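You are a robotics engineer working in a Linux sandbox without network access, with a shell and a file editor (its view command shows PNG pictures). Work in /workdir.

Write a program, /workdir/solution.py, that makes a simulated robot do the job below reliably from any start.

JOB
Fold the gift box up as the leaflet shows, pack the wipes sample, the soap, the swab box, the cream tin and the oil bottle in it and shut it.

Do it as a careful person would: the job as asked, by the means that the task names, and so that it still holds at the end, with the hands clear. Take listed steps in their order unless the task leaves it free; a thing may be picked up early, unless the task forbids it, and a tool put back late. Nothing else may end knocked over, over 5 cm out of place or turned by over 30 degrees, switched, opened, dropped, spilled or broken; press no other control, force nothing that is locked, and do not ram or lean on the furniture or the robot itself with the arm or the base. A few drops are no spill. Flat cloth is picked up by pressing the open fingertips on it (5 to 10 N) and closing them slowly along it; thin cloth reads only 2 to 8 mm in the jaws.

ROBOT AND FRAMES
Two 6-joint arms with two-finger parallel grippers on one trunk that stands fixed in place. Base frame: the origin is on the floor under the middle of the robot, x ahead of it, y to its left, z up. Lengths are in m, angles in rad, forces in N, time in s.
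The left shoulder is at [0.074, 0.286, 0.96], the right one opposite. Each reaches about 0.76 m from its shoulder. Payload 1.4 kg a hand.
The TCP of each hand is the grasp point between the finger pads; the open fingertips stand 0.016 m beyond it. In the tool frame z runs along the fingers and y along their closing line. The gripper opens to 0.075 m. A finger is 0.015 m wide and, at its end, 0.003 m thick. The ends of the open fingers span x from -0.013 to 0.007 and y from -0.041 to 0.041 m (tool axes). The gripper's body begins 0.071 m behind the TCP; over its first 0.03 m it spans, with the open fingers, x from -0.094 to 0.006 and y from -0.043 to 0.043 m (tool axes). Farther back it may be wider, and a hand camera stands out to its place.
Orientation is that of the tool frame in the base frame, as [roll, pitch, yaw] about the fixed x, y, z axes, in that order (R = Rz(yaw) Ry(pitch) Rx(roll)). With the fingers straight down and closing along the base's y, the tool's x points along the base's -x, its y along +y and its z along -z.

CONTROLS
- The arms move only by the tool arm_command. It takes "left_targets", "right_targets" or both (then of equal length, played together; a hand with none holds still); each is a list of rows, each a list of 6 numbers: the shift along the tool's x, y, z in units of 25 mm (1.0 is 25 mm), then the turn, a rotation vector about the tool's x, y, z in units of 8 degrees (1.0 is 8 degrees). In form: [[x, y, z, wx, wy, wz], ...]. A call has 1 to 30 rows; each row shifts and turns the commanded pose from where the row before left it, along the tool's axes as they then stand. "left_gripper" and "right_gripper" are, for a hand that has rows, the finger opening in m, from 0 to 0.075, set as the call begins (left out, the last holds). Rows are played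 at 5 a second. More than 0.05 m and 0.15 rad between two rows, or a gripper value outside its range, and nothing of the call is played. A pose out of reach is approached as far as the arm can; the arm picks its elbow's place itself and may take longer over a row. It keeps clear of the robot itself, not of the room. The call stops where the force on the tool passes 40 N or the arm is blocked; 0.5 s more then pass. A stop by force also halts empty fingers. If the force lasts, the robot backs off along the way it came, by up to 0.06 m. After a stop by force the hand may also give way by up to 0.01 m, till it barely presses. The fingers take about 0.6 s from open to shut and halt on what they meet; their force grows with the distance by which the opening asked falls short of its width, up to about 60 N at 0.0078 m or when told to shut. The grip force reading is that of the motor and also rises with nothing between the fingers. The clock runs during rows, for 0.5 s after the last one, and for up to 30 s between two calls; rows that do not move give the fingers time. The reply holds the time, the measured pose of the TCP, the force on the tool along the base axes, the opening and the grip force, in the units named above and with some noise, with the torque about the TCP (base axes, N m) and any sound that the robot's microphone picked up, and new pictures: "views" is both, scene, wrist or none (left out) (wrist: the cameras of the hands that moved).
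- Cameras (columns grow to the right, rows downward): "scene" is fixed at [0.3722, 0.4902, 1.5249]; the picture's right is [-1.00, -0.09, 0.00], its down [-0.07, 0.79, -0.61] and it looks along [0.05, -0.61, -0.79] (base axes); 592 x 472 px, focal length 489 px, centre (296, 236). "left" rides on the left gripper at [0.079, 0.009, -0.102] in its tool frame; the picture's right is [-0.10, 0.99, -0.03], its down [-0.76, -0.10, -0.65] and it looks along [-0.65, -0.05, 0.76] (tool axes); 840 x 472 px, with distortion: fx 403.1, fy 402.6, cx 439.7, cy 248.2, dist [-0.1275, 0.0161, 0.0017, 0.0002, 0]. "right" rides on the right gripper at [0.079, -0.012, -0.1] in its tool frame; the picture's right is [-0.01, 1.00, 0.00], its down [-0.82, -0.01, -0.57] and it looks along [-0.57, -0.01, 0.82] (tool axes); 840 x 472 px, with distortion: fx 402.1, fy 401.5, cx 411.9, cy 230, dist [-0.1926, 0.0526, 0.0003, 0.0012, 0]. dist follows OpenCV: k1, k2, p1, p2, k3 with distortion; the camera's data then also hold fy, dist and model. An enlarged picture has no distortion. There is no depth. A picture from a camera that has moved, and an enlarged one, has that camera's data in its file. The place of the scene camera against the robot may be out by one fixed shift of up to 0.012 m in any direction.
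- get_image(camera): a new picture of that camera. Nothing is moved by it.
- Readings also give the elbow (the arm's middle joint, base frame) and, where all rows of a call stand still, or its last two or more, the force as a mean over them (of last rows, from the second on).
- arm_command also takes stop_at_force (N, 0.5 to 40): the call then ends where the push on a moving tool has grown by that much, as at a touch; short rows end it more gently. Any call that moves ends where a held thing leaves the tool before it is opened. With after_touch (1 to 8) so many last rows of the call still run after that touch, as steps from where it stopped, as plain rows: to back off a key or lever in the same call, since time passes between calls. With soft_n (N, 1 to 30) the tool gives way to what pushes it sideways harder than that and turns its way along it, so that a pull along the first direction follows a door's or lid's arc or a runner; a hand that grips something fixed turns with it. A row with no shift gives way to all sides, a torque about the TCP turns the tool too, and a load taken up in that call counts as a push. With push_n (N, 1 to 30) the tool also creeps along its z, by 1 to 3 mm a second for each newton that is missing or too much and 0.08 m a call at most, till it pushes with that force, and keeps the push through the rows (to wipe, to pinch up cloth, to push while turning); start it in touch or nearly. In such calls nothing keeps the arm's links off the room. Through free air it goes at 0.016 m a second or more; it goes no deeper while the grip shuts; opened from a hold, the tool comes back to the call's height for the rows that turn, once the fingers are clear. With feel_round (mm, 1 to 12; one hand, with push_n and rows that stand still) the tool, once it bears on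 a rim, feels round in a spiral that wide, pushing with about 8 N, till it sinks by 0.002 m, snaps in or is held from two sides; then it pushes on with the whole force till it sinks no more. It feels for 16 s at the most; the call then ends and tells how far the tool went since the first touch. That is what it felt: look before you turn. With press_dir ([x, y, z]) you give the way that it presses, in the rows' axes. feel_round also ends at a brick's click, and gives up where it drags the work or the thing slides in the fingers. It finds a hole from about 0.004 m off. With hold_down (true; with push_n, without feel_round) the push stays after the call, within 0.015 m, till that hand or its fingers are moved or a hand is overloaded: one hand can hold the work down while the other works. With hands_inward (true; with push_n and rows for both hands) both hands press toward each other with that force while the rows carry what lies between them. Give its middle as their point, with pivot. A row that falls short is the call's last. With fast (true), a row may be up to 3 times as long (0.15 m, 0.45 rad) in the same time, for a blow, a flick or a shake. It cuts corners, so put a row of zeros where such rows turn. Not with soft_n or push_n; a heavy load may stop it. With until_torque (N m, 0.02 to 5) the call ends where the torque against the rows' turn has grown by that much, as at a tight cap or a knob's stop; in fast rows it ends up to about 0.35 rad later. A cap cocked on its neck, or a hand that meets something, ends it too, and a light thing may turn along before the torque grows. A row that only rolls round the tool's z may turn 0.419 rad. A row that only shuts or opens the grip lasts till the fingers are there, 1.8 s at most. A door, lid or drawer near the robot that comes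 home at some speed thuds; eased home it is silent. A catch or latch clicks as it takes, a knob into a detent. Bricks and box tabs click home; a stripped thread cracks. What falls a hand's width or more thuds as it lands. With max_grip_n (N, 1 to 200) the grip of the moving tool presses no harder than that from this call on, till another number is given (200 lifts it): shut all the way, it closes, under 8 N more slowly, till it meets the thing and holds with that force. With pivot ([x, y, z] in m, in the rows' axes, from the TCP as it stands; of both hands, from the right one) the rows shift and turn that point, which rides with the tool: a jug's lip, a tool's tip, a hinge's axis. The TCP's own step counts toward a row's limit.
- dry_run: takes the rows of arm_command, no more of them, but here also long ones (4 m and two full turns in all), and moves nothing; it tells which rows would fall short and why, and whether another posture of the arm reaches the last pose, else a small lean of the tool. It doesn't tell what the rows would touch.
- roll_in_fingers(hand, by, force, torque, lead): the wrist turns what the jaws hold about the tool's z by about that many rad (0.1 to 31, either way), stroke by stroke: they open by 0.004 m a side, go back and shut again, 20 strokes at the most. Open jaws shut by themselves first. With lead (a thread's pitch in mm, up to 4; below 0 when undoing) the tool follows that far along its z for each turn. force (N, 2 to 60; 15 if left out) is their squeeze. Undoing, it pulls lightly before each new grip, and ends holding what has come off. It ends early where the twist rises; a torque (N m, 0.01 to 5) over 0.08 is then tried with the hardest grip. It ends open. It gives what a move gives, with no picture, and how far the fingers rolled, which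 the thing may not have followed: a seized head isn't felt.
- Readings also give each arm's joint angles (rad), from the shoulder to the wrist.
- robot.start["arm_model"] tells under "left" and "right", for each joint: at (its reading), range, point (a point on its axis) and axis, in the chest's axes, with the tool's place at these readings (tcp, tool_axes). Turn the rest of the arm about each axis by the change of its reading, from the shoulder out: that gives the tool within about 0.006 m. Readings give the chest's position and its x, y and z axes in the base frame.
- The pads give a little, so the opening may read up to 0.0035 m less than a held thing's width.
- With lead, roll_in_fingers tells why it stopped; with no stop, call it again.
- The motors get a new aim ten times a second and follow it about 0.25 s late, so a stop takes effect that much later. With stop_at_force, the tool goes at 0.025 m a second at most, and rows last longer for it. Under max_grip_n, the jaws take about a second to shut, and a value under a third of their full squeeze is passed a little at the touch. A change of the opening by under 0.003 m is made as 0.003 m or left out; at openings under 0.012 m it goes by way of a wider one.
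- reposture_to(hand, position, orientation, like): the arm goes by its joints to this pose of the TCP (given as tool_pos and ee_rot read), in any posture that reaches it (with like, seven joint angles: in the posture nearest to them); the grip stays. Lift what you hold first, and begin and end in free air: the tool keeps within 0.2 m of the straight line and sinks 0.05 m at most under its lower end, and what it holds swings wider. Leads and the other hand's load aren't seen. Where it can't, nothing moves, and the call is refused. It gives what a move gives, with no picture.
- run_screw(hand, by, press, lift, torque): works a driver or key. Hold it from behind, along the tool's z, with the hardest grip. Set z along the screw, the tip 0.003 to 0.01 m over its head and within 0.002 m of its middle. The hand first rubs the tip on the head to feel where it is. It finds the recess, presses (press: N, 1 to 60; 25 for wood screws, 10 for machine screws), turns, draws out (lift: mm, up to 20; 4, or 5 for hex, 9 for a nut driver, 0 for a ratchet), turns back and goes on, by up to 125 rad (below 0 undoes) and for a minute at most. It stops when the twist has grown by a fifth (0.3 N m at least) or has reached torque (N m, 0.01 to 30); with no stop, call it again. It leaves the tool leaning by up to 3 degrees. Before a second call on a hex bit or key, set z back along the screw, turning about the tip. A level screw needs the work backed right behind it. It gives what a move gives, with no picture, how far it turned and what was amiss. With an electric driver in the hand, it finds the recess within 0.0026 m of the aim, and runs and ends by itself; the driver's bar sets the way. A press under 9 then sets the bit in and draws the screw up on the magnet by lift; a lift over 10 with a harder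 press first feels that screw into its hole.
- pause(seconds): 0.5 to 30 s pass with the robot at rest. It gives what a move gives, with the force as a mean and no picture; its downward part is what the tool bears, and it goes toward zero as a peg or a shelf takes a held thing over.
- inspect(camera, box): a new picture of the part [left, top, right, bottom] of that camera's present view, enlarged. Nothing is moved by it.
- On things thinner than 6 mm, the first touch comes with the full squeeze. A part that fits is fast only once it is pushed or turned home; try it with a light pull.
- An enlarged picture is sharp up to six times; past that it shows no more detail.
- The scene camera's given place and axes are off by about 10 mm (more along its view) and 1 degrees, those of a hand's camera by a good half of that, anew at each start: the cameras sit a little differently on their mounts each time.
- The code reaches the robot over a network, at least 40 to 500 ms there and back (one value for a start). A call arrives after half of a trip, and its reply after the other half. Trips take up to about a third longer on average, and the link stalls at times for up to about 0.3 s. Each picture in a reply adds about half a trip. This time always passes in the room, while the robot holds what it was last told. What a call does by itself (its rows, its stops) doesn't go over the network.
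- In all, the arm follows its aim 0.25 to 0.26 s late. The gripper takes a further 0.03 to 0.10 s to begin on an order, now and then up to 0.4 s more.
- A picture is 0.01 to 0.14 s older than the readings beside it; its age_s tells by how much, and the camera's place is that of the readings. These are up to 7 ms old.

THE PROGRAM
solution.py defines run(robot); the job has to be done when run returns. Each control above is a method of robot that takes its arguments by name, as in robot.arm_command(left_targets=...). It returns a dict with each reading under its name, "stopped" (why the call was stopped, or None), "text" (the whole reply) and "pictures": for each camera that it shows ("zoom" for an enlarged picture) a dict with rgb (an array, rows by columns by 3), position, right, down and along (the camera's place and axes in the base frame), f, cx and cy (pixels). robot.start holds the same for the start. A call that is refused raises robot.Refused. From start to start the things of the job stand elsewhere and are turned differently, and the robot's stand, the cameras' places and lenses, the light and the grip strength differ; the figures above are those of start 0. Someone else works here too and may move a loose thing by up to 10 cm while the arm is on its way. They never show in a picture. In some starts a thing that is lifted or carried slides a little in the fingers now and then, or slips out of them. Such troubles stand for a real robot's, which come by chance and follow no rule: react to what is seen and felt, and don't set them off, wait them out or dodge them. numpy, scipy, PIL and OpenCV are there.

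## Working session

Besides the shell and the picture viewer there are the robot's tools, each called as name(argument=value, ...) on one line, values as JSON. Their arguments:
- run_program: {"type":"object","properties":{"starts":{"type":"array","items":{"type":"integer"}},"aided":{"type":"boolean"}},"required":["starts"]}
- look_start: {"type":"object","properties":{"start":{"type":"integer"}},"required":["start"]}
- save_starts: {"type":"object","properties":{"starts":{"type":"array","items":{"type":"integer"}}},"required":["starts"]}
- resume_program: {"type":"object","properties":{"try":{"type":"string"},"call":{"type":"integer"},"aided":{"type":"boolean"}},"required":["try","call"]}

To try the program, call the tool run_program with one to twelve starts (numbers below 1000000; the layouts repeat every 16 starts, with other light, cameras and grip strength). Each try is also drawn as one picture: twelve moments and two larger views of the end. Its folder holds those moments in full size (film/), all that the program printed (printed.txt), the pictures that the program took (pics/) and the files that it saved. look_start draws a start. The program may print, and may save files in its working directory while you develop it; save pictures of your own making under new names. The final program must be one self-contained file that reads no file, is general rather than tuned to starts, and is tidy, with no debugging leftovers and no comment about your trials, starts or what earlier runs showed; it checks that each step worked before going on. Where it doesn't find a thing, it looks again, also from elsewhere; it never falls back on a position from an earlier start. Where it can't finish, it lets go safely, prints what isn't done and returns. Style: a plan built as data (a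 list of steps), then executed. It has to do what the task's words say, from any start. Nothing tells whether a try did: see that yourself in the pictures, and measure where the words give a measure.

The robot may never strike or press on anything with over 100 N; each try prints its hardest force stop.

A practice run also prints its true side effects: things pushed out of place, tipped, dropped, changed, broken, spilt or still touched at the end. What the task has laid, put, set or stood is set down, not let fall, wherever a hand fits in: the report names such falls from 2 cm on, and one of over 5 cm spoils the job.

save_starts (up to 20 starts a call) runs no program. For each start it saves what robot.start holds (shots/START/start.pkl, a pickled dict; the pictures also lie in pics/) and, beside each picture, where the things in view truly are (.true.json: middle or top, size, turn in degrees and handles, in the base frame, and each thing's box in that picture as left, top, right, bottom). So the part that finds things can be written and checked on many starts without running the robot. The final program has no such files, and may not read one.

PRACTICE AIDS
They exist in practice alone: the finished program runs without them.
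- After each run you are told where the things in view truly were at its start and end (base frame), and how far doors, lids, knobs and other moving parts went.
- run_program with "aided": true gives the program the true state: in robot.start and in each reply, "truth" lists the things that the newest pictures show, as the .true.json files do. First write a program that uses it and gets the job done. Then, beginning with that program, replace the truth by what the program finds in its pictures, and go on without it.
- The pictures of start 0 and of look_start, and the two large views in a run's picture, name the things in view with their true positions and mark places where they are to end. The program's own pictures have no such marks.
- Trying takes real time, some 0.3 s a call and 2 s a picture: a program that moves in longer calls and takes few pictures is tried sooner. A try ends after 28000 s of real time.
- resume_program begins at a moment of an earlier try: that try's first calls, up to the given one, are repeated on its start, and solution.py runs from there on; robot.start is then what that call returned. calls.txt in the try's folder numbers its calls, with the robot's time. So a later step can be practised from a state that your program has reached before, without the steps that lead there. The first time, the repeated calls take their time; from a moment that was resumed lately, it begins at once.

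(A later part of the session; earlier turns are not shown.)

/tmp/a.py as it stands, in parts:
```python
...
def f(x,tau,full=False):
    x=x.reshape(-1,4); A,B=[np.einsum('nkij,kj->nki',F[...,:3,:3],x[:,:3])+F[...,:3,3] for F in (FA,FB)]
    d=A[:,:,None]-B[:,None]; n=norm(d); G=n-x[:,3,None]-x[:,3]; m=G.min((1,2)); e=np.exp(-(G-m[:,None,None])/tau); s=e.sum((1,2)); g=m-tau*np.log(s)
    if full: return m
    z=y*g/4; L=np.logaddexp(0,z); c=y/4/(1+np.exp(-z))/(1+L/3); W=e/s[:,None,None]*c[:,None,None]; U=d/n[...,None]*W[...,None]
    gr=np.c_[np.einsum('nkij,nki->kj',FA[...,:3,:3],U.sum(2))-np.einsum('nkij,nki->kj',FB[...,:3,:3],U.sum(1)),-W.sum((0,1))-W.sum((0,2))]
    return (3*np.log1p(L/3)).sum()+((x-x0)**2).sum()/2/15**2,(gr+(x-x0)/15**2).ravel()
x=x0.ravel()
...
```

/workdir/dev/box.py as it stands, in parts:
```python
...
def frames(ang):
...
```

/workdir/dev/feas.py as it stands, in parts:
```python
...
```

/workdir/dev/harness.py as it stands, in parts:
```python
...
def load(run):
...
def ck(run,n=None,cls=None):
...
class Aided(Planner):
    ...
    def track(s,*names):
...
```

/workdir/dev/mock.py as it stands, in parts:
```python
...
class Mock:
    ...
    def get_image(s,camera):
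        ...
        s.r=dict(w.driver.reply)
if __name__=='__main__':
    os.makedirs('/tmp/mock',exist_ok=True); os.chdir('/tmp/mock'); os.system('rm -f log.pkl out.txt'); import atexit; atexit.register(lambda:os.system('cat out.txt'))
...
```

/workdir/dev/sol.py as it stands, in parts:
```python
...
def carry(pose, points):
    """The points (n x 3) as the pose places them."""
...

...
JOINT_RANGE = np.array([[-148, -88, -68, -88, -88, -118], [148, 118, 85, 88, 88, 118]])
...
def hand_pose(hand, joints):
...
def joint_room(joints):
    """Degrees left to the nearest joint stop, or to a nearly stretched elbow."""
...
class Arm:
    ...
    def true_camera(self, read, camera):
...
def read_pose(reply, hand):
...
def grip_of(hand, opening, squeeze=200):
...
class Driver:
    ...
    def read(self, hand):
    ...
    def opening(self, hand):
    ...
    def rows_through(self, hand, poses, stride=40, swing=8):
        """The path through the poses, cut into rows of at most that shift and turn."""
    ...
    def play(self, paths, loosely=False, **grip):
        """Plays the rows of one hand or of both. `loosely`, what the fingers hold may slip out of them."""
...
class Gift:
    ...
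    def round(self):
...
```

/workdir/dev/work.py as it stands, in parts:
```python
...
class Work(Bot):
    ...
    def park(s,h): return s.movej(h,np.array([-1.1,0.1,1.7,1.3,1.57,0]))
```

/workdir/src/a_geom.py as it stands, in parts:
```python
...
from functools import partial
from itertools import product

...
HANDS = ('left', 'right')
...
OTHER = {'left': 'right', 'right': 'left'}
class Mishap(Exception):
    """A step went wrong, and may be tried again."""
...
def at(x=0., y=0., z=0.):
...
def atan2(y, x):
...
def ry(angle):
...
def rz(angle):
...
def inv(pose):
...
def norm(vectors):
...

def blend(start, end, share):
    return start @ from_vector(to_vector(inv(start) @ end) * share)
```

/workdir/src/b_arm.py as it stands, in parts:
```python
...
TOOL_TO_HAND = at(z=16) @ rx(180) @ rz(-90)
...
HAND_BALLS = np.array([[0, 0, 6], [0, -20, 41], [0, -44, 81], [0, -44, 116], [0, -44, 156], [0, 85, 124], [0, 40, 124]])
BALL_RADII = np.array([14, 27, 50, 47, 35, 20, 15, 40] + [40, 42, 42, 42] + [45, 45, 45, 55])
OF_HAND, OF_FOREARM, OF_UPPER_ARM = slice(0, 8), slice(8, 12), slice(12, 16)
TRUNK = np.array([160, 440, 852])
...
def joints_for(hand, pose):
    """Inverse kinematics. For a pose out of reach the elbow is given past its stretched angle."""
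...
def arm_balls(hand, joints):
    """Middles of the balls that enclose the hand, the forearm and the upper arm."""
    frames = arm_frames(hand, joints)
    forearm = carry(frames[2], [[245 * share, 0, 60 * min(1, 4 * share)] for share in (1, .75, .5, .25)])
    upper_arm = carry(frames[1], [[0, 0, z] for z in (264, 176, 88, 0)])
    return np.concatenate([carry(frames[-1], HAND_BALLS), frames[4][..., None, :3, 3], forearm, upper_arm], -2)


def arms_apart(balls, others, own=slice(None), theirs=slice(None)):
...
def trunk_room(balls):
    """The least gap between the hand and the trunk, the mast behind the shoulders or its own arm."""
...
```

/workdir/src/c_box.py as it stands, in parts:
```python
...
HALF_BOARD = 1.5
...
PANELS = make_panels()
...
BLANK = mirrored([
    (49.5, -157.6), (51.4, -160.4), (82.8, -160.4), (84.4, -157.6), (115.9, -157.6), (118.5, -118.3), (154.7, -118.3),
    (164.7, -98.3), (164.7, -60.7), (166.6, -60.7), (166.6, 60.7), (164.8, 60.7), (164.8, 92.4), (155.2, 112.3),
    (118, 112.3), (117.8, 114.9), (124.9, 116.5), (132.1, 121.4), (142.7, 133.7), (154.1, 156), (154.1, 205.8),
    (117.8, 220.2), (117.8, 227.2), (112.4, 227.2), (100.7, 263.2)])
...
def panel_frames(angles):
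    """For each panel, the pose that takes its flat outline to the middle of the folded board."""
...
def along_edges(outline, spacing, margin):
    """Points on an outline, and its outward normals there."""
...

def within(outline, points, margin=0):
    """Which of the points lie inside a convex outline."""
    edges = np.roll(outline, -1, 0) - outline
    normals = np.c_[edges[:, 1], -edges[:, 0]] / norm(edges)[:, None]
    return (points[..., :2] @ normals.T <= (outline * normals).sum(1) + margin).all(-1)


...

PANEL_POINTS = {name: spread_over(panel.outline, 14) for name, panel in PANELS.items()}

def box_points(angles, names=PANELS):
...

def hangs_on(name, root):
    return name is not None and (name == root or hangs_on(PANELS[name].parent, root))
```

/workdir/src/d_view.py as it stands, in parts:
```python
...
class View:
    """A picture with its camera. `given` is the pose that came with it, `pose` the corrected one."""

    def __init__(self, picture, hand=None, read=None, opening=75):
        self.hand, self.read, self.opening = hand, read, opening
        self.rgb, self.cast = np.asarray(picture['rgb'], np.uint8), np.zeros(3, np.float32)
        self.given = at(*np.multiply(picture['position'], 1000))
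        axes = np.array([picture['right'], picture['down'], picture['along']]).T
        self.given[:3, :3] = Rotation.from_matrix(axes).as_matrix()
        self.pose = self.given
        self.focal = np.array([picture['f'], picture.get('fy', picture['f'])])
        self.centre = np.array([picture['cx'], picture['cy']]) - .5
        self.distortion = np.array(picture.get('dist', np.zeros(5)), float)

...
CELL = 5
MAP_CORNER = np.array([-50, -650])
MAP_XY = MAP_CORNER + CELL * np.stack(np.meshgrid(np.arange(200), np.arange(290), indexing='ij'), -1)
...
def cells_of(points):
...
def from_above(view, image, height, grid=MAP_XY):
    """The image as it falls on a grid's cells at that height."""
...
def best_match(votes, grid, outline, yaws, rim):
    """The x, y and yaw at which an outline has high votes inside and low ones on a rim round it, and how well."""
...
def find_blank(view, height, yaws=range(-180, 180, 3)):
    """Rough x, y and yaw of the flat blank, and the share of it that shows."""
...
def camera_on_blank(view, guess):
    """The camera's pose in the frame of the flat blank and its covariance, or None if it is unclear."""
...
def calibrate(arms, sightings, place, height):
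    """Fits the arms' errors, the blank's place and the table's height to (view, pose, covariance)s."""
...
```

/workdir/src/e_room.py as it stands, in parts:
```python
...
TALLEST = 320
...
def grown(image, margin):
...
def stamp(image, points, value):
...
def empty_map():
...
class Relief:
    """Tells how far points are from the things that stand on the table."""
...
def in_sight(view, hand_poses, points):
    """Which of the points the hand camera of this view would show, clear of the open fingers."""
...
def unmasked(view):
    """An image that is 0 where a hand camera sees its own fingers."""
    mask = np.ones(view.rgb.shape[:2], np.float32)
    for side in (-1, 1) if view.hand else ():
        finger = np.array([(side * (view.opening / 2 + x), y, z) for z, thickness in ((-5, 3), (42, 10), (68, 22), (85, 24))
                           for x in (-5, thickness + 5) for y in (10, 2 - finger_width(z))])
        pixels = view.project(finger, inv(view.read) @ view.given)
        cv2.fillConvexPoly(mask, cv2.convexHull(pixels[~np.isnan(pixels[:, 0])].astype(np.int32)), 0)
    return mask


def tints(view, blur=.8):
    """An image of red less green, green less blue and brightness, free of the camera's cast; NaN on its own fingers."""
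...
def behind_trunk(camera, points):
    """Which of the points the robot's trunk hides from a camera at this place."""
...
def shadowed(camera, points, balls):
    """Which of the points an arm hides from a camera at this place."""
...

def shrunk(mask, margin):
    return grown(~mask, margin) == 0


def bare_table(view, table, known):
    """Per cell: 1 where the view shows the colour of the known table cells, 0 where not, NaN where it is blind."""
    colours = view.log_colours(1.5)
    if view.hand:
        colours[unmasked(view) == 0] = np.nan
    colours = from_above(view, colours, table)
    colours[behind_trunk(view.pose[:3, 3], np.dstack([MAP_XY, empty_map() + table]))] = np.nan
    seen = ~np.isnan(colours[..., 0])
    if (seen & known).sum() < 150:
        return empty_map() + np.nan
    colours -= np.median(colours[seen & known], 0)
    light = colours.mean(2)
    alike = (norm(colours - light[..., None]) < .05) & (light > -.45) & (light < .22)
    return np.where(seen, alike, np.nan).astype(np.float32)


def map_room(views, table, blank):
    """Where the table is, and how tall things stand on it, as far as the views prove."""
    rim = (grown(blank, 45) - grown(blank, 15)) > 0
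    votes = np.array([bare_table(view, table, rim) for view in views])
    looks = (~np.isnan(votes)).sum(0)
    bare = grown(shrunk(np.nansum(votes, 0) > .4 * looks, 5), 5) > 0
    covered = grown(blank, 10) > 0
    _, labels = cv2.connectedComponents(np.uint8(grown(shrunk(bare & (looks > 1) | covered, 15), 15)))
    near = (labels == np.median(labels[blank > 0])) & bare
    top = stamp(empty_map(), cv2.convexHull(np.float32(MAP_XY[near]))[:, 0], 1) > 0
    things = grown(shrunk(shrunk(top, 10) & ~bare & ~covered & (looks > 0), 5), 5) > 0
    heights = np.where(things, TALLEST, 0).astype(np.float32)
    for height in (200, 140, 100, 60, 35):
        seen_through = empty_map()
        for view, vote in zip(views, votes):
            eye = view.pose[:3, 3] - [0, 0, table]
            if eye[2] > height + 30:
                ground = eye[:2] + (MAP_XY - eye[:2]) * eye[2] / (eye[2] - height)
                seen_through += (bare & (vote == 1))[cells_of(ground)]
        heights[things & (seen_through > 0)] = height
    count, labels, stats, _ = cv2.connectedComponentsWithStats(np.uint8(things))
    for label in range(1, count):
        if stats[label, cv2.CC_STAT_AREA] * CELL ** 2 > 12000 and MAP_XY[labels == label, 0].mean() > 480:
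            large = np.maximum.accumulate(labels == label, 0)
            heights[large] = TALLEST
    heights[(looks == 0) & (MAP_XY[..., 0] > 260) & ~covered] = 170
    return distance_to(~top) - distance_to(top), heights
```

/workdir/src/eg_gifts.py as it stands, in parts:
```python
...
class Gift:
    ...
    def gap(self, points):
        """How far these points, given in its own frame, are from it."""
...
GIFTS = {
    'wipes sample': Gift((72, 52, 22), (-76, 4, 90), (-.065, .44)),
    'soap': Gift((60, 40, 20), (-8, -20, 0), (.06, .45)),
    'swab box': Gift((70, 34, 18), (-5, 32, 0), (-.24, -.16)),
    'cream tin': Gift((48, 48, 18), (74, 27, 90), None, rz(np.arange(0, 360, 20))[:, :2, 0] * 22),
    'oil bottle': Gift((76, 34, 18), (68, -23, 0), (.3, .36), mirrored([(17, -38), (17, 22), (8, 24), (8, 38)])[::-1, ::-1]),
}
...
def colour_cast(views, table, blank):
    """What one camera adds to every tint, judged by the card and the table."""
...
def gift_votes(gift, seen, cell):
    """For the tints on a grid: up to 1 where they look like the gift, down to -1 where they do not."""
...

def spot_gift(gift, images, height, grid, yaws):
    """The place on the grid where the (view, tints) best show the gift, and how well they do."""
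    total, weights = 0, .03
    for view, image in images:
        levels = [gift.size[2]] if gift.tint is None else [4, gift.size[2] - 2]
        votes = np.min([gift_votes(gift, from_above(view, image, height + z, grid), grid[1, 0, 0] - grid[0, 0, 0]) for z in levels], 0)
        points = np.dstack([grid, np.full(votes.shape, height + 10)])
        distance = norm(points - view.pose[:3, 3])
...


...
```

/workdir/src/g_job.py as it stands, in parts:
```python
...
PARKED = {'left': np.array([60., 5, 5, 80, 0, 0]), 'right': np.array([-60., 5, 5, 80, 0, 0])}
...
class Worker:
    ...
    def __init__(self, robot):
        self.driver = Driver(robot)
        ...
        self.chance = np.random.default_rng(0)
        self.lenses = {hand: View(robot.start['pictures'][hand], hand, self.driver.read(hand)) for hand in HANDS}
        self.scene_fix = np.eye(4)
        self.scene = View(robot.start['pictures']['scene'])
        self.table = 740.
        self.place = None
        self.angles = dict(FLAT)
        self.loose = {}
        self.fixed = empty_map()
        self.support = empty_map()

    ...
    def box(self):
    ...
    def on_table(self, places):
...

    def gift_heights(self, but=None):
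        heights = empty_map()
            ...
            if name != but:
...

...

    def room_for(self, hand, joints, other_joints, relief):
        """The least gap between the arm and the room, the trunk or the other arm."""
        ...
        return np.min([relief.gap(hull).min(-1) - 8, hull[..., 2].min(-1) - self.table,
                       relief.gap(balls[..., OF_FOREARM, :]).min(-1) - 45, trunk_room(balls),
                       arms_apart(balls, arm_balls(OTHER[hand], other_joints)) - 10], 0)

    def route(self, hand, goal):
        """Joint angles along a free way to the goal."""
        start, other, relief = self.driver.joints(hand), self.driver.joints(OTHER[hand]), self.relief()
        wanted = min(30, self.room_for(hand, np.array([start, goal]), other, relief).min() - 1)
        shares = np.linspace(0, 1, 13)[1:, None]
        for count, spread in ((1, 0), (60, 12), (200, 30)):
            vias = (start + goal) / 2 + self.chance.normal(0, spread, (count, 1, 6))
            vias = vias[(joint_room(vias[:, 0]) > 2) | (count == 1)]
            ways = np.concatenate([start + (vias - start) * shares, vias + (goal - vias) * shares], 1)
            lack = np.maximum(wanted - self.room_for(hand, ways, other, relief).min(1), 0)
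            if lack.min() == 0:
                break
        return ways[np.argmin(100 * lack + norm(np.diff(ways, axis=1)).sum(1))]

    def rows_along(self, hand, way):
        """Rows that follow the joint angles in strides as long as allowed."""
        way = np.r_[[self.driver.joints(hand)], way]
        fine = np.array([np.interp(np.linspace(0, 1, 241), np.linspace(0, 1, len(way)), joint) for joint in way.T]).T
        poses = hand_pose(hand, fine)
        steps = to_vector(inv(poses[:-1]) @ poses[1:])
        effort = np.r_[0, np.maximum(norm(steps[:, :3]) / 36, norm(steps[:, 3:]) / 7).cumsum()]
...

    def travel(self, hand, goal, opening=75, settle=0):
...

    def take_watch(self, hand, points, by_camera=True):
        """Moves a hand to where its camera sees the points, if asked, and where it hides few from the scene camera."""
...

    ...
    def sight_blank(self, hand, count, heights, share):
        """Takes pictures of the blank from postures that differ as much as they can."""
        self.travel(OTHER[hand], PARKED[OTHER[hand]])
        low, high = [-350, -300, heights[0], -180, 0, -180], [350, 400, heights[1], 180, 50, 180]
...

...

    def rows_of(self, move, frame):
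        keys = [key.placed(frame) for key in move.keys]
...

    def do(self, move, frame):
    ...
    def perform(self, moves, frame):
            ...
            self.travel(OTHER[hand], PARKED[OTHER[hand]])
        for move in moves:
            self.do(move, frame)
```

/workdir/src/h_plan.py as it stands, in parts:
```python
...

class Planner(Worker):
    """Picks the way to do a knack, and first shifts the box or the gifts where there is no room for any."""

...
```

```bash
cd /workdir && python - <<'E'
s=open('/tmp/a.py').read()
a=s.index('S=['); b=s.index('fi=')
s=s[:a]+"S=[(6,0,0,6,14),(6,0,-20,41,27),(6,0,-44,81,50),(6,0,-44,116,47),(6,0,-44,156,35),(6,0,85,124,20),(6,0,40,124,15),(4,0,0,0,40),(3,37,0,0,35),(3,66,0,55,42),(3,100,0,-47,32),(3,30,0,50,30)]+[(2,245*s,0,60,45) for s in (1,.75,.5,.25)]+[(1,0,0,264,45),(1,0,0,176,45)]\n"+s[b:]
s=s.replace("((x-x0)**2).sum()/2/15**2,(gr+(x-x0)/15**2)","(((x-x0)/sg)**2).sum()/2,(gr+(x-x0)/sg**2)").replace("def f(","sg=np.full(x0.shape,25.); sg[:7]=float(sys.argv[1]); sg[:7,0]=.5; sg[7:,1]=.5\ndef f(")
open('/tmp/a.py','w').write(s)
E
python /tmp/a.py 3 | tr '\n' ';'; echo; python /tmp/a.py 15 | tr '\n' ';'
```

```text
6 [-0. -0.  5. 10.];6 [  0. -21.  43.  22.];6 [  0. -44.  86.  45.];6 [  0. -42. 115.  45.];6 [  0. -45. 156.  34.];6 [ -0.  81. 127.   9.];6 [  0.  39. 126.  12.];4 [-1.  0.  4. 33.];3 [45.  0.  4. 53.];3 [73.  0. 50. 45.];3 [107.   0. -50.  28.];3 [36. -0. 50. 24.];2 [242.  -0.  57.  54.];2 [181.   0.  68.  47.];2 [122.   0.  67.  36.];2 [40.  0. 44. 66.];1 [  0.  -0. 264.  45.];1 [ -0.  -0. 176.  45.];-25 101 101 | -15 93 76 | -5 114 41 | 5 97 21 | 15 86 9 | 25 84 3 | 
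6 [  0.   8. -14.   3.];6 [-0. -3. 34. 13.];6 [  0. -55.  87.  38.];6 [  0. -39. 103.  47.];6 [  0. -47. 155.  30.];6 [ -0.  87. 138.   5.];6 [  0.  40. 130.  10.];4 [-3.  0.  2. 31.];3 [44.  0.  9. 53.];3 [69.  0. 50. 46.];3 [102.  -0. -40.  27.];3 [29. -0. 49. 25.];2 [242.  -0.  61.  53.];2 [192.   0.  68.  46.];2 [134.   0.  67.  39.];2 [42.  0. 46. 65.];1 [  0.  -0. 264.  45.];1 [ -0.  -0. 176.  45.];-25 97 97 | -15 91 80 | -5 106 41 | 5 105 22 | 15 95 7 | 25 77 2 | 
```

```bash
cd /workdir && python - <<'E'
s=open('src/b_arm.py').read()
s=s.replace('''BALL_RADII = np.array([14, 27, 50, 47, 35, 20, 15, 40] + [40, 42, 42, 42] + [45, 45, 45, 55])
OF_HAND, OF_FOREARM, OF_UPPER_ARM = slice(0, 8), slice(8, 12), slice(12, 16)''','''WRIST_BALLS = np.array([[74, 0, 0], [100, 0, -45], [70, 0, 50], [45, 0, 5]])
BALL_RADII = np.array([14, 27, 50, 47, 35, 20, 15] + [40, 30, 48, 54] + [55, 49, 44, 44] + [45, 45, 45, 55])
OF_HAND, OF_FOREARM, OF_UPPER_ARM = slice(0, 10), slice(9, 15), slice(15, 19)''')
s=s.replace("frames[4][..., None, :3, 3], forearm","carry(frames[3], WRIST_BALLS), forearm")
open('src/b_arm.py','w').write(s)
E
dev/build; cat > /tmp/a.py <<'E'
import sys; sys.path.insert(0,'/workdir/dev')
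from harness import *
D=pickle.load(open('runs/068_start3/arms.pkl','rb'))
for ql,qr,t in D:
    if 'other arm' not in t and 'every' not in t: print(trunk_room(arm_balls('right',qr)).round(),qr.round(),t[36:90])
D=[d for d in D if 'other arm' in d[2] or 'every row' in d[2]]
ql,qr=[np.array([d[i] for d in D]) for i in (0,1)]; y=np.array(['other arm' in d[2] for d in D])
g=arms_apart(arm_balls('left',ql),arm_balls('right',qr))
for lo in range(-25,65,10): k=(g>lo)&(g<lo+10); print(lo,k.sum(),y[k].sum(),end=' | ')
b=pickle.load(open(glob.glob('runs/014*/body.pkl')[0],'rb')); g=[];y=[]
for h,T,q,t in b:
    T=T.copy(); T[:3,3]*=1000
    if 'every' in t or 'meet' in t: g.append(trunk_room(arm_balls(h,joints_for(h,T@TOOL_TO_HAND)))); y.append('meet' in t)
g,y=np.array(g),np.array(y); print()
for lo in range(-25,65,10): k=(g>lo)&(g<lo+10); print(lo,k.sum(),y[k].sum(),end=' | ')
E
python /tmp/a.py
```

```text
45.0 [ 35. -10.  53.  22.  20.  -2.] row 1: the arm would meet the robot's body; short by 0
54.0 [ 36.  -9.  63.   1.  19. -37.] row 1: the arm would meet the robot's body; short by 0
28.0 [ 43. -11.  58.  10.  -4.   9.] row 1: the arm would meet the robot's body; short by 0
32.0 [ 61.  11.  55. -13. -28. -59.] row 1: the arm would meet the robot's body; short by 0
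57.0 [ 38.  -5.  48.  18.  29. -12.] row 1: the arm would meet the robot's body; short by 0
24.0 [25. -3. 57.  6. 26. -6.] row 1: the arm would meet the robot's body; short by 0
53.0 [ 65.   7.  33.  31.  -8. -26.] row 1: the arm would meet the robot's body; short by 0
59.0 [ 49. -16.  54.  11. -15.  -3.] row 1: the arm would meet the robot's body; short by 0
30.0 [ 45.  -8.  56.  10. -10.   5.] row 1: the arm would meet the robot's body; short by 0
27.0 [ 61.   8.  50.  -1.   1. -35.] row 1: the arm would meet the robot's body; short by 0
41.0 [ 64.  22.  34.   6. -35. -11.] row 1: the arm would meet the robot's body; short by 0
-25 116 86 | -15 114 63 | -5 103 27 | 5 101 10 | 15 85 3 | 25 54 1 | 35 42 0 | 45 21 0 | 55 18 0 | 
-25 20 19 | -15 18 14 | -5 21 5 | 5 11 0 | 15 24 0 | 25 20 0 | 35 19 0 | 45 21 0 | 55 19 0 | 
```

```bash
cd /workdir && cat > /tmp/a.py <<'E'
import sys; sys.path.insert(0,'/workdir/dev')
from harness import *
D=pickle.load(open('runs/068_start3/arms.pkl','rb'))
for i,(ql,qr,t) in enumerate(D):
    if 'body' in t: print(i,arms_apart(arm_balls('left',ql),arm_balls('right',qr)).round(),hand_pose('right',qr)[:3,3].round(),t[-36:])
print(sum(qr[2]>45 and qr[3]<25 for ql,qr,t in D),sum(qr[2]>45 and qr[3]<25 and 'every' in t for ql,qr,t in D))
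E
python /tmp/a.py
```

```text
83 -52.0 [ 236. -101.  853.] 79, -0.227] rad about the base axes)
127 -44.0 [ 270. -104.  828.] 01, -0.314] rad about the base axes)
173 25.0 [ 273. -111.  844.] re of the arm reaches the last pose)
177 -29.0 [326. -67. 829.] 0.244, 0.0] rad about the base axes)
345 -16.0 [248. -53. 875.] re of the arm reaches the last pose)
394 -12.0 [ 283. -114.  831.] re of the arm reaches the last pose)
443 63.0 [234. -27. 858.] re of the arm reaches the last pose)
734 64.0 [296. -99. 890.] re of the arm reaches the last pose)
773 -1.0 [ 285. -113.  845.] re of the arm reaches the last pose)
801 -35.0 [249.  -5. 812.] 332, 0.279] rad about the base axes)
861 57.0 [321. -22. 820.] re of the arm reaches the last pose)
53 22
```

```bash
cd /workdir && cat runs/056_start11/solution.py runs/064_start11/solution.py runs/060_start11/solution.py runs/063_start11/solution.py | grep -v "^import\|^from"; grep -h "clamp_over" runs/04[2-7]*/solution.py | sort -u | cut -c1-260
```

```text
def run(robot):
    w=resume(robot,'046_start11',213)
    F=('front wall','wall top','inner wall')
    H=holds([(0,24)],(50,90,130),[38],16)
    w.knack(lambda A:Ways(variants(partial(push_over,A,'front wall',goal=86,reach=58,moment=250,wait=8),HANDS,(0,90,180,270),(-30,0,30)),H,moved='front wall'),names=F,shots=(6,),fw=49)
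    w.knack(lambda A:Ways(variants(partial(clamp_over,A,'wall top',goal=132,moment=370,press=13,wait=5,depth=-3,squeeze=36),HANDS,SP,[30],(-15,0,15)),moved='front wall'),names=F,shots=(2,3),wt=50,fw=42)
    w.knack(lambda A:Ways(variants(partial(tuck_front,A),HANDS,SP,(-15,0,15)),H,moved='front wall'),names=F,shots=(4,))
def run(robot):
    w=resume(robot,'063_start11',462)
    B=('back wall','lid','flap','left wing','right wing')
    H=holds([(0,-10)],(-130,-90,-50),[30],16)
    w.knack(lambda A:Ways(variants(partial(push_up,A,'back wall',goal=98,reach=135,moment=330,wait=15),HANDS,(0,90,180,270),(-30,0,30)),H,moved='back wall'),names=B,shots=(3,),bw=50)
    w.knack(lambda A:Ways(variants(partial(shut_lid,A),HANDS,SP,(-15,0,15)),variants(partial(tuck_flap,A),HANDS,(0,90,180,270),(-30,0,30)),moved='back wall',turns='whhwhhbbb'),names=B,shots=(3,5,6,7,8,9),bw=90,lid=90)
def run(robot):
    w=resume(robot,'056_start11',246); w.driver.adrift=set(HANDS)
    F=('front wall','wall top','inner wall'); B=('back wall','lid','flap','left wing','right wing')
    H=holds([(0,24)],(50,90,130),[38],16)
    w.knack(lambda A:Ways(variants(tuck_front,HANDS,SP,(-15,0,15)),H,moved='front wall'),names=F,fw=90,wt=80,iw=100,ls=89,rs=89,lfe=90,rfe=90)
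    w.knack(lambda A:Ways(variants(partial(tip_box,A,top=45),('left back ear','right back ear'),HANDS,SP),rests=('lid',)),names=B,shots=(3,),bw=21)
    w.knack(lambda A:Ways(variants(partial(clamp_over,A,'flap',goal=128,moment=340,press=3.5,wait=5),HANDS,SP,[35],(-15,0,15)),moved='back wall'),names=B,shots=(2,3),flap=62)
def run(robot):
    w=resume(robot,'062_start11',412)
    B=('back wall','lid','flap','left wing','right wing')
    for n in ('left wing','right wing'):
        w.knack(lambda A:Ways(variants(partial(sweep_over,A,n,goal=165,wait=18),HANDS,SP,(-15,0,15)),moved='back wall',rests=('lid',)),names=B,shots=(9,),**{SH[n]:95})
    w.knack(lambda A:Ways(variants(partial(sweep_over,A,'flap',goal=177,wait=25),HANDS,SP,(-15,0,15)),moved='back wall',rests=('lid',)),names=B,shots=(9,),flap=104)
    m=w.prepare(lambda A:Ways(variants(partial(clamp_over,A,'inner wall',132,320,6.5,12),HANDS,SP,[35],(0,-15,15)),moved='front wall',rests=F[:1]))
    w.knack(lambda A:Ways(variants(partial(clamp_over,A,'inner wall',132,320,6.5,12),HANDS,SP,[35],(0,-15,15)),moved='front wall',rests=F[:1]),names=F,shots=(3,),iw=65)
```

```bash
cd /workdir && grep -h "clamp\|twist_ear\|tip_box\|lever" runs/04[0-6]*/solution.py | sort -u | cut -c1-240; grep -h "^ck" runs/041*/out.txt runs/046*/out.txt runs/056*/out.txt | cut -c1-200
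```

```text
        auto(w,lambda h,s:twist_ear(w.angles,e,h,s,press=press),HANDS,SP,names=(e,'right side'),shots=(3,))
        w.knack(lambda A:Ways(variants(partial(twist_ear,A,e,press=3),HANDS,SP),moved=e),names=(e,'left side'),**{SH[e]:93})
        w.knack(lambda A:Ways(variants(partial(twist_ear,A,e,press=3,goal=g,wait=t),HANDS,SP),moved=e),names=(e,),**{SH[e]:65})
    auto(w,lambda h,s,t:clamp_over(w.angles,S,h,s,133,220,22,15,t),HANDS,SP,TI,**k); fake(w,rs=80)
    auto(w,lambda h,s,t:nip_ear(w.angles,ear,h,t)+lever_side(w.angles,ear,h,s,64),HANDS,SP,SP,run=False,**k)
    auto(w,lambda h,s:lever_side(w.angles,ear,h,s,64),HANDS,SP,**k); fake(w,rs=35)
    w.knack(lambda A:Ways(variants(partial(clamp_over,A,'inner wall',132,320,6.5,12),HANDS,SP,[35],(0,-15,15)),moved='front wall',rests=F[:1]),names=F,shots=(3,),iw=65)
    w.knack(lambda A:Ways(variants(partial(tip_box,A),('left front ear','right front ear'),HANDS,SP,[48]),rests=F),names=F,fw=23)
    w.knack(lambda A:Ways(variants(partial(tip_box,A),('left front ear','right front ear'),HANDS,SP,[48]),rests=F),names=F,shots=(3,),fw=23)
ck 112  t 287.7
ck 118  t 299.7
ck 127  t 336.8
ck 136  t 373.0
ck 146  t 410.6
ck 196 ready t 535.2
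ck 205 box [386 180 733] 19 fw=24 ls=79 lfe=63 lbe=93 rs=77 rfe=76 rbe=93 t 563.0
ck 213 ready t 583.2
ck 214 ready t 583.2
ck 227 box [386 190 733] -10 fw=40 ls=69 lfe=82 lbe=93 rs=77 rfe=85 rbe=93 t 621.4
ck 228 ready t 621.4
ck 239 box [386 193 733] -10 fw=33 wt=55 ls=71 lfe=64 lbe=93 rs=77 rfe=85 rbe=93 t 649.3
ck 246 ready t 662.9
ck 268 box [367 175 733] -10 fw=52 wt=57 ls=80 lfe=80 lbe=93 rs=81 rfe=87 rbe=93 t 719.0
```

```bash
cd /workdir && python - <<'E'
s=open('src/c_box.py').read()
s=s.replace('''def hangs_on(''','''def behind_panels(eye, points, frames):
    """Which of the points the panels, placed by their frames, hide from the eye."""
    local = carry(inv(np.array([frames[name] for name in PANELS])), np.r_[[eye], points]).astype(np.float32)
    eye, local = local[:, :1], local[:, 1:]
    panels, rays = np.nonzero(local[..., 2] * np.sign(eye[..., 2]) < -2)
    eye, local = eye[panels, 0], local[panels, rays]
    cross = local + (eye - local) * (local[:, 2:] / (local[:, 2:] - eye[:, 2:])) + np.float32([0, 0, 1])
    inside = (np.einsum('nij,nj->ni', PANEL_BOUNDS[panels], cross) < 0).all(1)
    return np.bincount(rays[inside], minlength=len(points)) > 0


def hangs_on(''')
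a=s.index('def within('); b=s.index('PANEL_POINTS =')
s=s[:a]+'''def bounds(outline):
    """For each edge of a convex outline, the row that gives with (x, y, 1) how far a point lies outside it."""
    edges = np.roll(outline, -1, 0) - outline
    normals = np.c_[edges[:, 1], -edges[:, 0]] / norm(edges)[:, None]
    return np.c_[normals, -(outline * normals).sum(1)]


def spread_over(outline, spacing):
    grid = np.array(list(product(range(-170, 170, spacing), range(-160, 270, spacing), [0])))
    return np.r_[along_edges(outline, spacing, .1)[0], grid[((grid + [0, 0, 1]) @ bounds(outline).T < -4).all(1)]]


PANEL_BOUNDS = np.float32([np.resize(bounds(panel.outline), (7, 3)) for panel in PANELS.values()])
'''+s[b:]
open('src/c_box.py','w').write(s)

s=open('src/d_view.py').read()
s=s.replace('''    """A picture with its camera. `given` is the pose that came with it, `pose` the corrected one."""

    def __init__(self, picture, hand=None, read=None, opening=75):
        self.hand, self.read, self.opening = hand, read, opening
''','''    """A picture with its camera. `given` is the pose that came with it, `pose` the corrected one."""

    def __init__(self, picture, hand=None, read=None, opening=75, other_arm=None):
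        self.hand, self.read, self.opening, self.other_arm = hand, read, opening, other_arm
''')
open('src/d_view.py','w').write(s)

s=open('src/e_room.py').read()
s=s.replace("for side in (-1, 1) if view.hand else ():","for side in (-1, 1):")
s=s.replace('''def shrunk(''','''def behind_robot(view, points):
    return behind_trunk(view.pose[:3, 3], points) | shadowed(view.pose[:3, 3], points, view.other_arm)


def shrunk(''')
a=s.index('def bare_table'); b=s.index('    looks = ')
s=s[:a]+'''def cast_down(view, points, table):
    """Where the view shows these points against the table."""
    eye = view.pose[:3, 3]
    return eye + (points - eye) * (eye[2] - table) / (eye[2] - points[..., 2:])


def bare_table(view, table, known, bodies):
    """Per cell: 1 where the view shows the colour of the known cells or one of the bodies, else 0; NaN where it is blind."""
    seen = from_above(view, tints(view, 1.5), table)
    seen[behind_trunk(view.pose[:3, 3], np.dstack([MAP_XY, empty_map() + table]))] = np.nan
    shown = ~np.isnan(seen[..., 0])
    if (shown & known).sum() < 150:
        return empty_map() + np.nan
    seen -= np.median(seen[shown & known], 0)
    covered = empty_map()
    for points in bodies:
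        stamp(covered, cv2.convexHull(np.float32(cast_down(view, points, table)[:, :2]))[:, 0], 1)
    alike = (norm(seen[..., :2]) < .06) & (seen[..., 2] > -.5) & (seen[..., 2] < .22)
    return np.where(shown, alike | (grown(covered, 10) > 0), np.nan).astype(np.float32)


def map_room(views, table, blank, bodies):
    """How far each cell lies within the table, and how tall things other than the bodies stand on it."""
    rim = (grown(blank, 45) - grown(blank, 15)) > 0
    votes = np.array([bare_table(view, table, rim, bodies) for view in views])
'''+s[b:]
s=s.replace('''            eye = view.pose[:3, 3] - [0, 0, table]
            if eye[2] > height + 30:
                ground = eye[:2] + (MAP_XY - eye[:2]) * eye[2] / (eye[2] - height)
''','''            if view.pose[2, 3] > table + height + 30:
                ground = cast_down(view, np.dstack([MAP_XY, empty_map() + table + height]), table)
''')
open('src/e_room.py','w').write(s)

s=open('src/eg_gifts.py').read()
a=s.index('def spot_gift')
s=s[:a]+'''def spot_gift(gift, images, table, grid, yaws, hidden, taken):
    """The place on the grid where the (view, tints) best show the gift, and how well they do."""
    points = np.dstack([grid, np.full(grid.shape[:2], table + 8)])
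    total, weights = 0, .03
    for view, image in images:
        levels = [4, gift.size[2] - 2] if gift.tint else [gift.size[2]]
        votes = np.min([gift_votes(gift, from_above(view, image, table + z, grid), grid[1, 0, 0] - grid[0, 0, 0]) for z in levels], 0)
        shown = ~np.isnan(votes)
        shown[shown] = ~hidden(view, points[shown])
        distance = norm(points - view.pose[:3, 3])
        weight = shown * ((view.pose[2, 3] - table) / distance) ** 3 * np.minimum(view.focal[0] / distance, 1.5)
        total, weights = total + np.nan_to_num(votes) * weight, weights + weight
    return best_match(np.where(taken[cells_of(grid)], -1, total / weights), grid, gift.outline, [0] if gift.round else yaws, 8)


def grid_round(place, reach, cell):
    steps = np.arange(-reach, reach + 1, cell)
    return place[:2] + np.stack(np.meshgrid(steps, steps, indexing='ij'), -1)
'''
s=s.replace("(-76, 4, 90)","(-77, 3, 90)").replace("(-8, -20, 0)","(-11, -23, 0)").replace("(-5, 32, 0)","(-4, 30, 0)").replace("(74, 27, 90)","(72, 27, 90)").replace("(68, -23, 0)","(66, -25, 0)")
open('src/eg_gifts.py','w').write(s)

s=open('src/g_job.py').read()
a=s.index('    def gift_heights'); b=s.index('    def room_for')
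s=s[:a]+'''    def gift_points(self, name):
        return carry(self.on_table(self.gifts[name]), GIFTS[name].points)

    def in_box(self, name):
        return name in self.gifts and (np.abs(carry(inv(self.box), self.gift_points(name))[:, :2]) < [118, 66]).all()

    def loose_gifts(self):
        return [name for name in self.gifts if not self.in_box(name)]

    def move_box(self, place):
        """Notes a new place for the box and what is in it."""
        for name in list(filter(self.in_box, self.gifts)):
            self.gifts[name] = place_of(self.on_table(place) @ inv(self.box) @ self.on_table(self.gifts[name]))
        self.place = place

    def gift_heights(self, names):
        heights = empty_map()
        for name in names:
            stamp(heights, self.gift_points(name)[:len(GIFTS[name].outline)], GIFTS[name].size[2])
        return heights

    def relief(self, but=None):
        heights = np.maximum(self.fixed, self.gift_heights(self.gifts.keys() - {but}))
        if self.place is not None:
            points = carry(self.box, np.r_[box_points(self.angles), box_points({**self.angles, **self.expected})])
            raised = empty_map()
            np.maximum.at(raised, cells_of(points), points[:, 2] - self.table - 2 * HALF_BOARD)
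            heights = np.maximum(heights, cv2.morphologyEx(raised, cv2.MORPH_CLOSE, np.ones((5, 5))))
        return Relief(self.table, heights)

'''+s[b:]
s=s.replace('''        self.lenses = {hand: View(robot.start['pictures'][hand], hand, self.driver.read(hand)) for hand in HANDS}
        self.scene_fix = np.eye(4)
        self.scene = View(robot.start['pictures']['scene'])
''','').replace('''        self.loose = {}
''','''        self.expected = {}
        self.gifts = {}
''')
s=s.replace("relief.gap(balls[..., OF_FOREARM, :]).min(-1) - 45, trunk_room(balls),","relief.gap(balls[..., OF_FOREARM, :]).min(-1) - 45, trunk_room(balls) - 5,").replace("other_joints)) - 10], 0)","other_joints)) - 15], 0)")
a=s.index('    def route'); b=s.index('    def rows_along')
s=s[:a]+'''    def route(self, hand, goal):
        """Joint angles along a free way to the goal."""
        start, other, relief = self.driver.joints(hand), self.driver.joints(OTHER[hand]), self.relief()
        ends, shares = np.array([start, goal]), np.linspace(0, 1, 13)[1:, None]
        end_room, end_tips = self.room_for(hand, ends, other, relief), hand_pose(hand, ends)[:, :3, 3]
        via, found = ends.mean(0), []
        for count, spread in ((1, 0), (60, 12), (200, 30), (100, 8)):
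            vias = via + self.chance.normal(0, spread, (count, 1, 6))
            vias = vias[(joint_room(vias[:, 0]) > 2) | (count == 1)]
            ways = np.concatenate([start + (vias - start) * shares, vias + (goal - vias) * shares], 1)
            from_ends = norm(hand_pose(hand, ways)[..., None, :3, 3] - end_tips)
            wanted = np.minimum((end_room - 3 + from_ends / 4).min(-1), 30)
            lack = np.maximum(wanted - self.room_for(hand, ways, other, relief), 0).sum(1)
            found += zip(20 * lack + norm(np.diff(ways, axis=1)).sum(1), lack, vias[:, 0], ways)
            _, least, via, way = min(found, key=lambda entry: entry[0])
            if least == 0:
                break
        return way

'''+s[b:]
a=s.index('    def take_watch'); b=s.index('    def rows_of')
s=s[:a]+s[b:]
s=s.replace('''        for move in moves:
            self.do(move, frame)
''','''        for move in moves:
            self.do(move, frame)

    def let_go(self):
        """Takes the load off each hand that is low, opens it a little and draws it out along its fingers."""
        for hand in HANDS:
            pose = self.driver.read(hand)
            if pose[2, 3] < self.table + 120:
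                with suppress(Mishap):
                    self.driver.play({hand: self.driver.rows_through(hand, [pose], 10)})
                joints = np.clip(joints_for(hand, at(z=[0, 0, 10, 30]) @ pose @ at(z=[0, 0, 35, 60])), *(JOINT_RANGE * .99))
                with suppress(Mishap):
                    self.driver.play({hand: self.driver.rows_through(hand, hand_pose(hand, joints), 15)},
                                     **grip_of(hand, self.driver.opening(hand) + 16))
''')
open('src/g_job.py','w').write(s)

s=open('src/a_geom.py').read()
s=s.replace('''def blend(''','''def place_of(pose):
    """The x, y and yaw of a pose on the table."""
    return np.r_[pose[:2, 3], atan2(pose[1, 0], pose[0, 0])]


def blend(''').replace("import product","import groupby, product")
open('src/a_geom.py','w').write(s)

open('src/gg_watch.py','w').write('''# ---------------------------------------------------------------- looking

class Watcher(Worker):
    """Finds out where things are."""

    def __init__(self, robot):
        super().__init__(robot)
        self.lenses = {hand: View(robot.start['pictures'][hand], hand, self.driver.read(hand)) for hand in HANDS}
        self.views, self.sightings = [], []

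    def picture(self, hand):
        reply = self.driver.robot.get_image(camera=hand)
        read = read_pose(reply, hand) if hand + '_tool_pos' in reply else self.driver.read(hand)
        other_arm = arm_balls(OTHER[hand], self.driver.joints(OTHER[hand]))
        return self.corrected(View(reply['pictures'][hand], hand, read, self.driver.opening(hand), other_arm))

    def corrected(self, view):
        view.pose, view.cast = self.arms[view.hand].true_camera(view.read, view.given), self.lenses[view.hand].cast
        return view

    def lookouts(self, hand, middle, heights, count):
        """Poses round a spot that the hand is free to take, and the joint angles for them."""
        low, high = [-400, -400, heights[0], -180, 0, -180], [400, 400, heights[1], 180, 50, 180]
        x, y, z, way, lean, roll = self.chance.uniform(low, high, (count, 6)).T
        poses = at(middle[0] + x, middle[1] + y, self.table + z) @ rz(way) @ ry(lean) @ rz(roll)
        joints = self.arms[hand].joints(poses)
        free = joint_room(joints) > 4
        free[free] = self.room_for(hand, joints[free], self.driver.joints(OTHER[hand]), self.relief()) > 30
        return poses[free], joints[free]

    def take_watch(self, hand, points, eyes=()):
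        """Moves a hand to where its camera sees the points well, from another side than the eyes; gives the camera's place."""
        middle, lens = points.mean(0), self.lenses[hand]
        poses, joints = self.lookouts(hand, middle, (130, 330), 16000)
        if not len(poses):
            raise Mishap('there is no place to look from')
        cameras = (poses @ inv(lens.read) @ lens.given)[:, :3, 3]
        rays = (cameras - middle) / norm(cameras - middle)[:, None]
        merit = (2 * in_sight(lens, poses, points).mean(1) - norm(cameras - middle) / 600 + np.minimum(rays[:, 2], .88)
                 - np.abs(joints - self.driver.joints(hand)).max(1) / 700)
        for eye in eyes:
            merit -= rays @ (eye - middle) / norm(eye - middle)
        if len(eyes) % 2:
            merit -= 2 * shadowed(eyes[-1], points, arm_balls(hand, joints)).mean(1)
        other_arm = arm_balls(OTHER[hand], self.driver.joints(OTHER[hand]))
        best = max(np.argsort(-merit)[:60], key=lambda i: merit[i] - 2 * np.mean(
            behind_trunk(cameras[i], points) | shadowed(cameras[i], points, other_arm) & len(eyes) % 2))
        self.travel(hand, joints[best], settle=2)
        return cameras[best]

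    def look_round(self, hand, middle):
        """A view of the table round this spot."""
        self.take_watch(hand, np.c_[grid_round(np.array(middle), 150, 60).reshape(-1, 2), np.full(36, self.table)])
        return self.picture(hand)

    def spot_blank(self):
        """Finds the blank roughly, by the scene camera or else by looking round with the hands."""
        self.fixed = np.where(MAP_XY[..., 0] < 480, 150, TALLEST).astype(np.float32)
        self.park()
        finds = [find_blank(View(self.driver.robot.get_image(camera='scene')['pictures']['scene']), self.table)]
        for hand, y in (('left', 250), ('left', 100), ('left', 400), ('right', 0)):
            if max(share for _, share in finds) < .6:
                finds.append(find_blank(self.look_round(hand, (370, y)), self.table))
        self.place, share = max(finds, key=lambda find: find[1])
        if share < .3:
            raise Mishap('the flat box is not to be seen')

    def blank_cells(self):
        return stamp(empty_map(), carry(self.box, np.pad(BLANK, ((0, 0), (0, 1)))), 1)

    def sight_blank(self, hand, count, heights, share):
        """Takes pictures of the blank from postures that differ as much as they can."""
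        self.park(OTHER[hand])
        poses, joints = self.lookouts(hand, carry(self.box, [[0, 50, 0]])[0], heights, 50000)
        shown = in_sight(self.lenses[hand], poses, carry(self.box, along_edges(BLANK, 30, 4)[0])).mean(1)
        merit = np.minimum(shown, share) - norm(poses[:, :2, 3] - self.place[:2]) / 3000
        joints = joints[np.argsort(-merit)[:max(20, len(poses) // 9)]]
        taken = [joints_for(hand, view.read) for view, _, _ in self.sightings if view.hand == hand]
        chosen = []
        for _ in range(min(count, len(joints))):
            apart = norm((joints[:, None] - np.array(taken + chosen or [joints.mean(0)])) * [1, 1, 1, 1.5, 2, .7]).min(1)
            chosen.append(joints[apart.argmax() if taken or chosen else apart.argmin()])
        while chosen:
            self.travel(hand, chosen.pop(np.abs(np.array(chosen) - self.driver.joints(hand)).max(1).argmin()), settle=2)
            self.note_blank(self.picture(hand))

    def note_blank(self, view):
        self.views.append(view)
        found = camera_on_blank(view, inv(self.box) @ view.pose)
        if found:
            self.sightings.append((view, *found))
            self.place, self.table = calibrate(self.arms, self.sightings, self.place, self.table)

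    def map_table(self):
        for hand, lens in self.lenses.items():
            lens.cast = colour_cast([self.corrected(view) for view in self.views if view.hand == hand], self.table, self.blank_cells())
        images = [(view, tints(self.corrected(view))) for view in self.views]
        self.gifts, self.fixed = {}, empty_map()
        for name in sorted(GIFTS, key=lambda name: GIFTS[name].tint is None):
            others = [] if GIFTS[name].tint else list(self.gifts.values())
            self.seek(name, images, *((np.mean(others, 0), 330) if others else (self.place, 700)))
        self.support, self.fixed = map_room(self.views, self.table, self.blank_cells(), list(map(self.gift_points, self.gifts)))

    def survey(self):
        """Finds the blank, the gifts and all else on the table, and gauges the arms and cameras by the blank."""
        self.spot_blank()
        self.fixed[self.blank_cells() > 0] = 0
        self.views, self.sightings = [], []
        for hand, outward in zip(HANDS, (1, -1)):
            self.sight_blank(hand, 5, (120, 300), .65)
            for x, y in ((330, 260), (480, 330), (370, 420)):
                self.views.append(self.look_round(hand, (x, carry(self.box, [[0, 50, 0]])[0, 1] + outward * y)))
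        self.map_table()
        for hand in reversed(HANDS):
            self.sight_blank(hand, 5, (45, 130), .45)
        self.map_table()

    def hidden(self, view, points):
        eye, *local = carry(inv(self.box), np.r_[[view.pose[:3, 3]], points])
        return behind_robot(view, points) | behind_panels(eye, np.reshape(local, (-1, 3)), panel_frames(self.angles))

    def seek(self, name, images, middle, reach):
        """Notes the place of a gift if the images show it near this spot, and tells whether they do."""
        taken = np.maximum(self.fixed, self.gift_heights(self.gifts.keys() - {name})) > 0
        spot = partial(spot_gift, GIFTS[name], images, self.table, hidden=self.hidden, taken=shrunk(taken, 5))
        rough, _ = spot(grid_round(middle, reach, CELL), range(0, 360, 20))
        place, match = spot(grid_round(rough, 66, 1.5), range(-180, 180, 3))
        if match > .45:
            self.gifts[name] = place
        return match > .45

    def search(self, name):
        """Looks for a lost gift all over the table, beginning at the box."""
        spots = sorted(product((300, 480), range(-350, 500, 200)), key=lambda spot: norm(spot - self.place[:2]))
        for middle in [self.place[:2]] * 2 + spots:
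            hand = 'left' if middle[1] > 0 else 'right'
            self.park(OTHER[hand])
            view = self.look_round(hand, middle)
            if self.seek(name, [(view, tints(view))], np.array(middle), 250):
                return
        raise Mishap(f'the {name} is not to be found')

    def look(self):
        """Finds anew where the box lies, how it is folded and where the gifts near it are."""
        angles = {**self.angles, **self.expected}
        points = np.r_[self.chance.choice(box_points(angles), 35), self.chance.choice(box_points(angles, self.expected or PANELS), 25)]
        views, eyes = [], []
        for _ in range(3):
            for hand in sorted(HANDS, key=lambda hand: self.driver.read(hand)[2, 3]):
                eyes.append(self.take_watch(hand, carry(self.box, points), eyes))
            views += [self.picture(hand) for hand in HANDS]
            if self.track(views):
                break
        images = [(view, tints(view)) for view in views]
        for name, place in list(self.gifts.items()):
            self.seek(name, images, place, 150)
''')
s=open('src/g_job.py').read()
s=s.replace('''    def rows_of(''','''    def park(self, *hands):
        for hand in hands or HANDS:
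            if np.abs(self.driver.joints(hand) - PARKED[hand]).max() > 1:
                self.travel(hand, PARKED[hand])

    def rows_of(''').replace("self.travel(OTHER[hand], PARKED[OTHER[hand]])","self.park(OTHER[hand])")
open('src/g_job.py','w').write(s)
E
dev/build; cat > dev/showmap.py <<'E'
import sys; sys.path.insert(0,'/workdir/dev')
from harness import *
def draw(w,T=None):
    im=np.zeros(w.fixed.shape+(3,),np.uint8); im[w.support>0]=(90,110,90)
    h=w.fixed; m=h>0; im[m]=cv2.applyColorMap(np.uint8(np.clip(h/TALLEST,0,1)*255),cv2.COLORMAP_JET)[m]
    im[w.blank_cells()>0]=(200,170,230); im[w.gift_heights(w.gifts)>0]=(0,200,0)
    im=cv2.resize(im,None,fx=2,fy=2,interpolation=cv2.INTER_NEAREST)
    for n,t in (T or {}).items():
        if 'gift' not in n and 'centre' in t:
            c=(np.array(t['centre'][:2])*1000-MAP_CORNER)/CELL*2; cv2.circle(im,(int(c[1]),int(c[0])),3,(255,255,255),-1)
    return np.ascontiguousarray(im[::-1,::-1][20:360,:540])
if __name__=='__main__':
    ims=[]
    for r in sys.argv[1:]:
        w=ck(r,cls=Planner)
        if not hasattr(w,'gifts'):
            w.expected={}
            for v in w.views+list(w.lenses.values()): v.opening=75; v.cast=np.zeros(3,np.float32); v.other_arm=arm_balls(OTHER[v.hand],PARKED[OTHER[v.hand]])
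        t=time.time(); w.map_table(); print(r,len(w.gifts),time.time()-t)
        im=draw(w,w.truth0); cv2.putText(im,r,(5,15),0,.5,(255,255,255)); ims.append(im)
    while len(ims)%3: ims.append(ims[0]*0)
    cv2.imwrite('/tmp/map.png',np.vstack([np.hstack(ims[i:i+3]) for i in range(0,len(ims),3)]))
E
sed -i 's/class Planner(Worker)/class Planner(Watcher)/' src/h_plan.py; dev/build; python dev/showmap.py 067_start{0,1,2,3,4,5,6} 032_start9 032_start11
```

```text
067_start0 5 6.240692853927612
067_start1 5 6.018247365951538
067_start2 5 6.869502305984497
067_start3 5 6.28916072845459
067_start4 5 7.03643798828125
067_start5 5 7.200750827789307
067_start6 5 6.445776700973511
032_start9 5 6.519052505493164
032_start11 5 6.529648780822754
```

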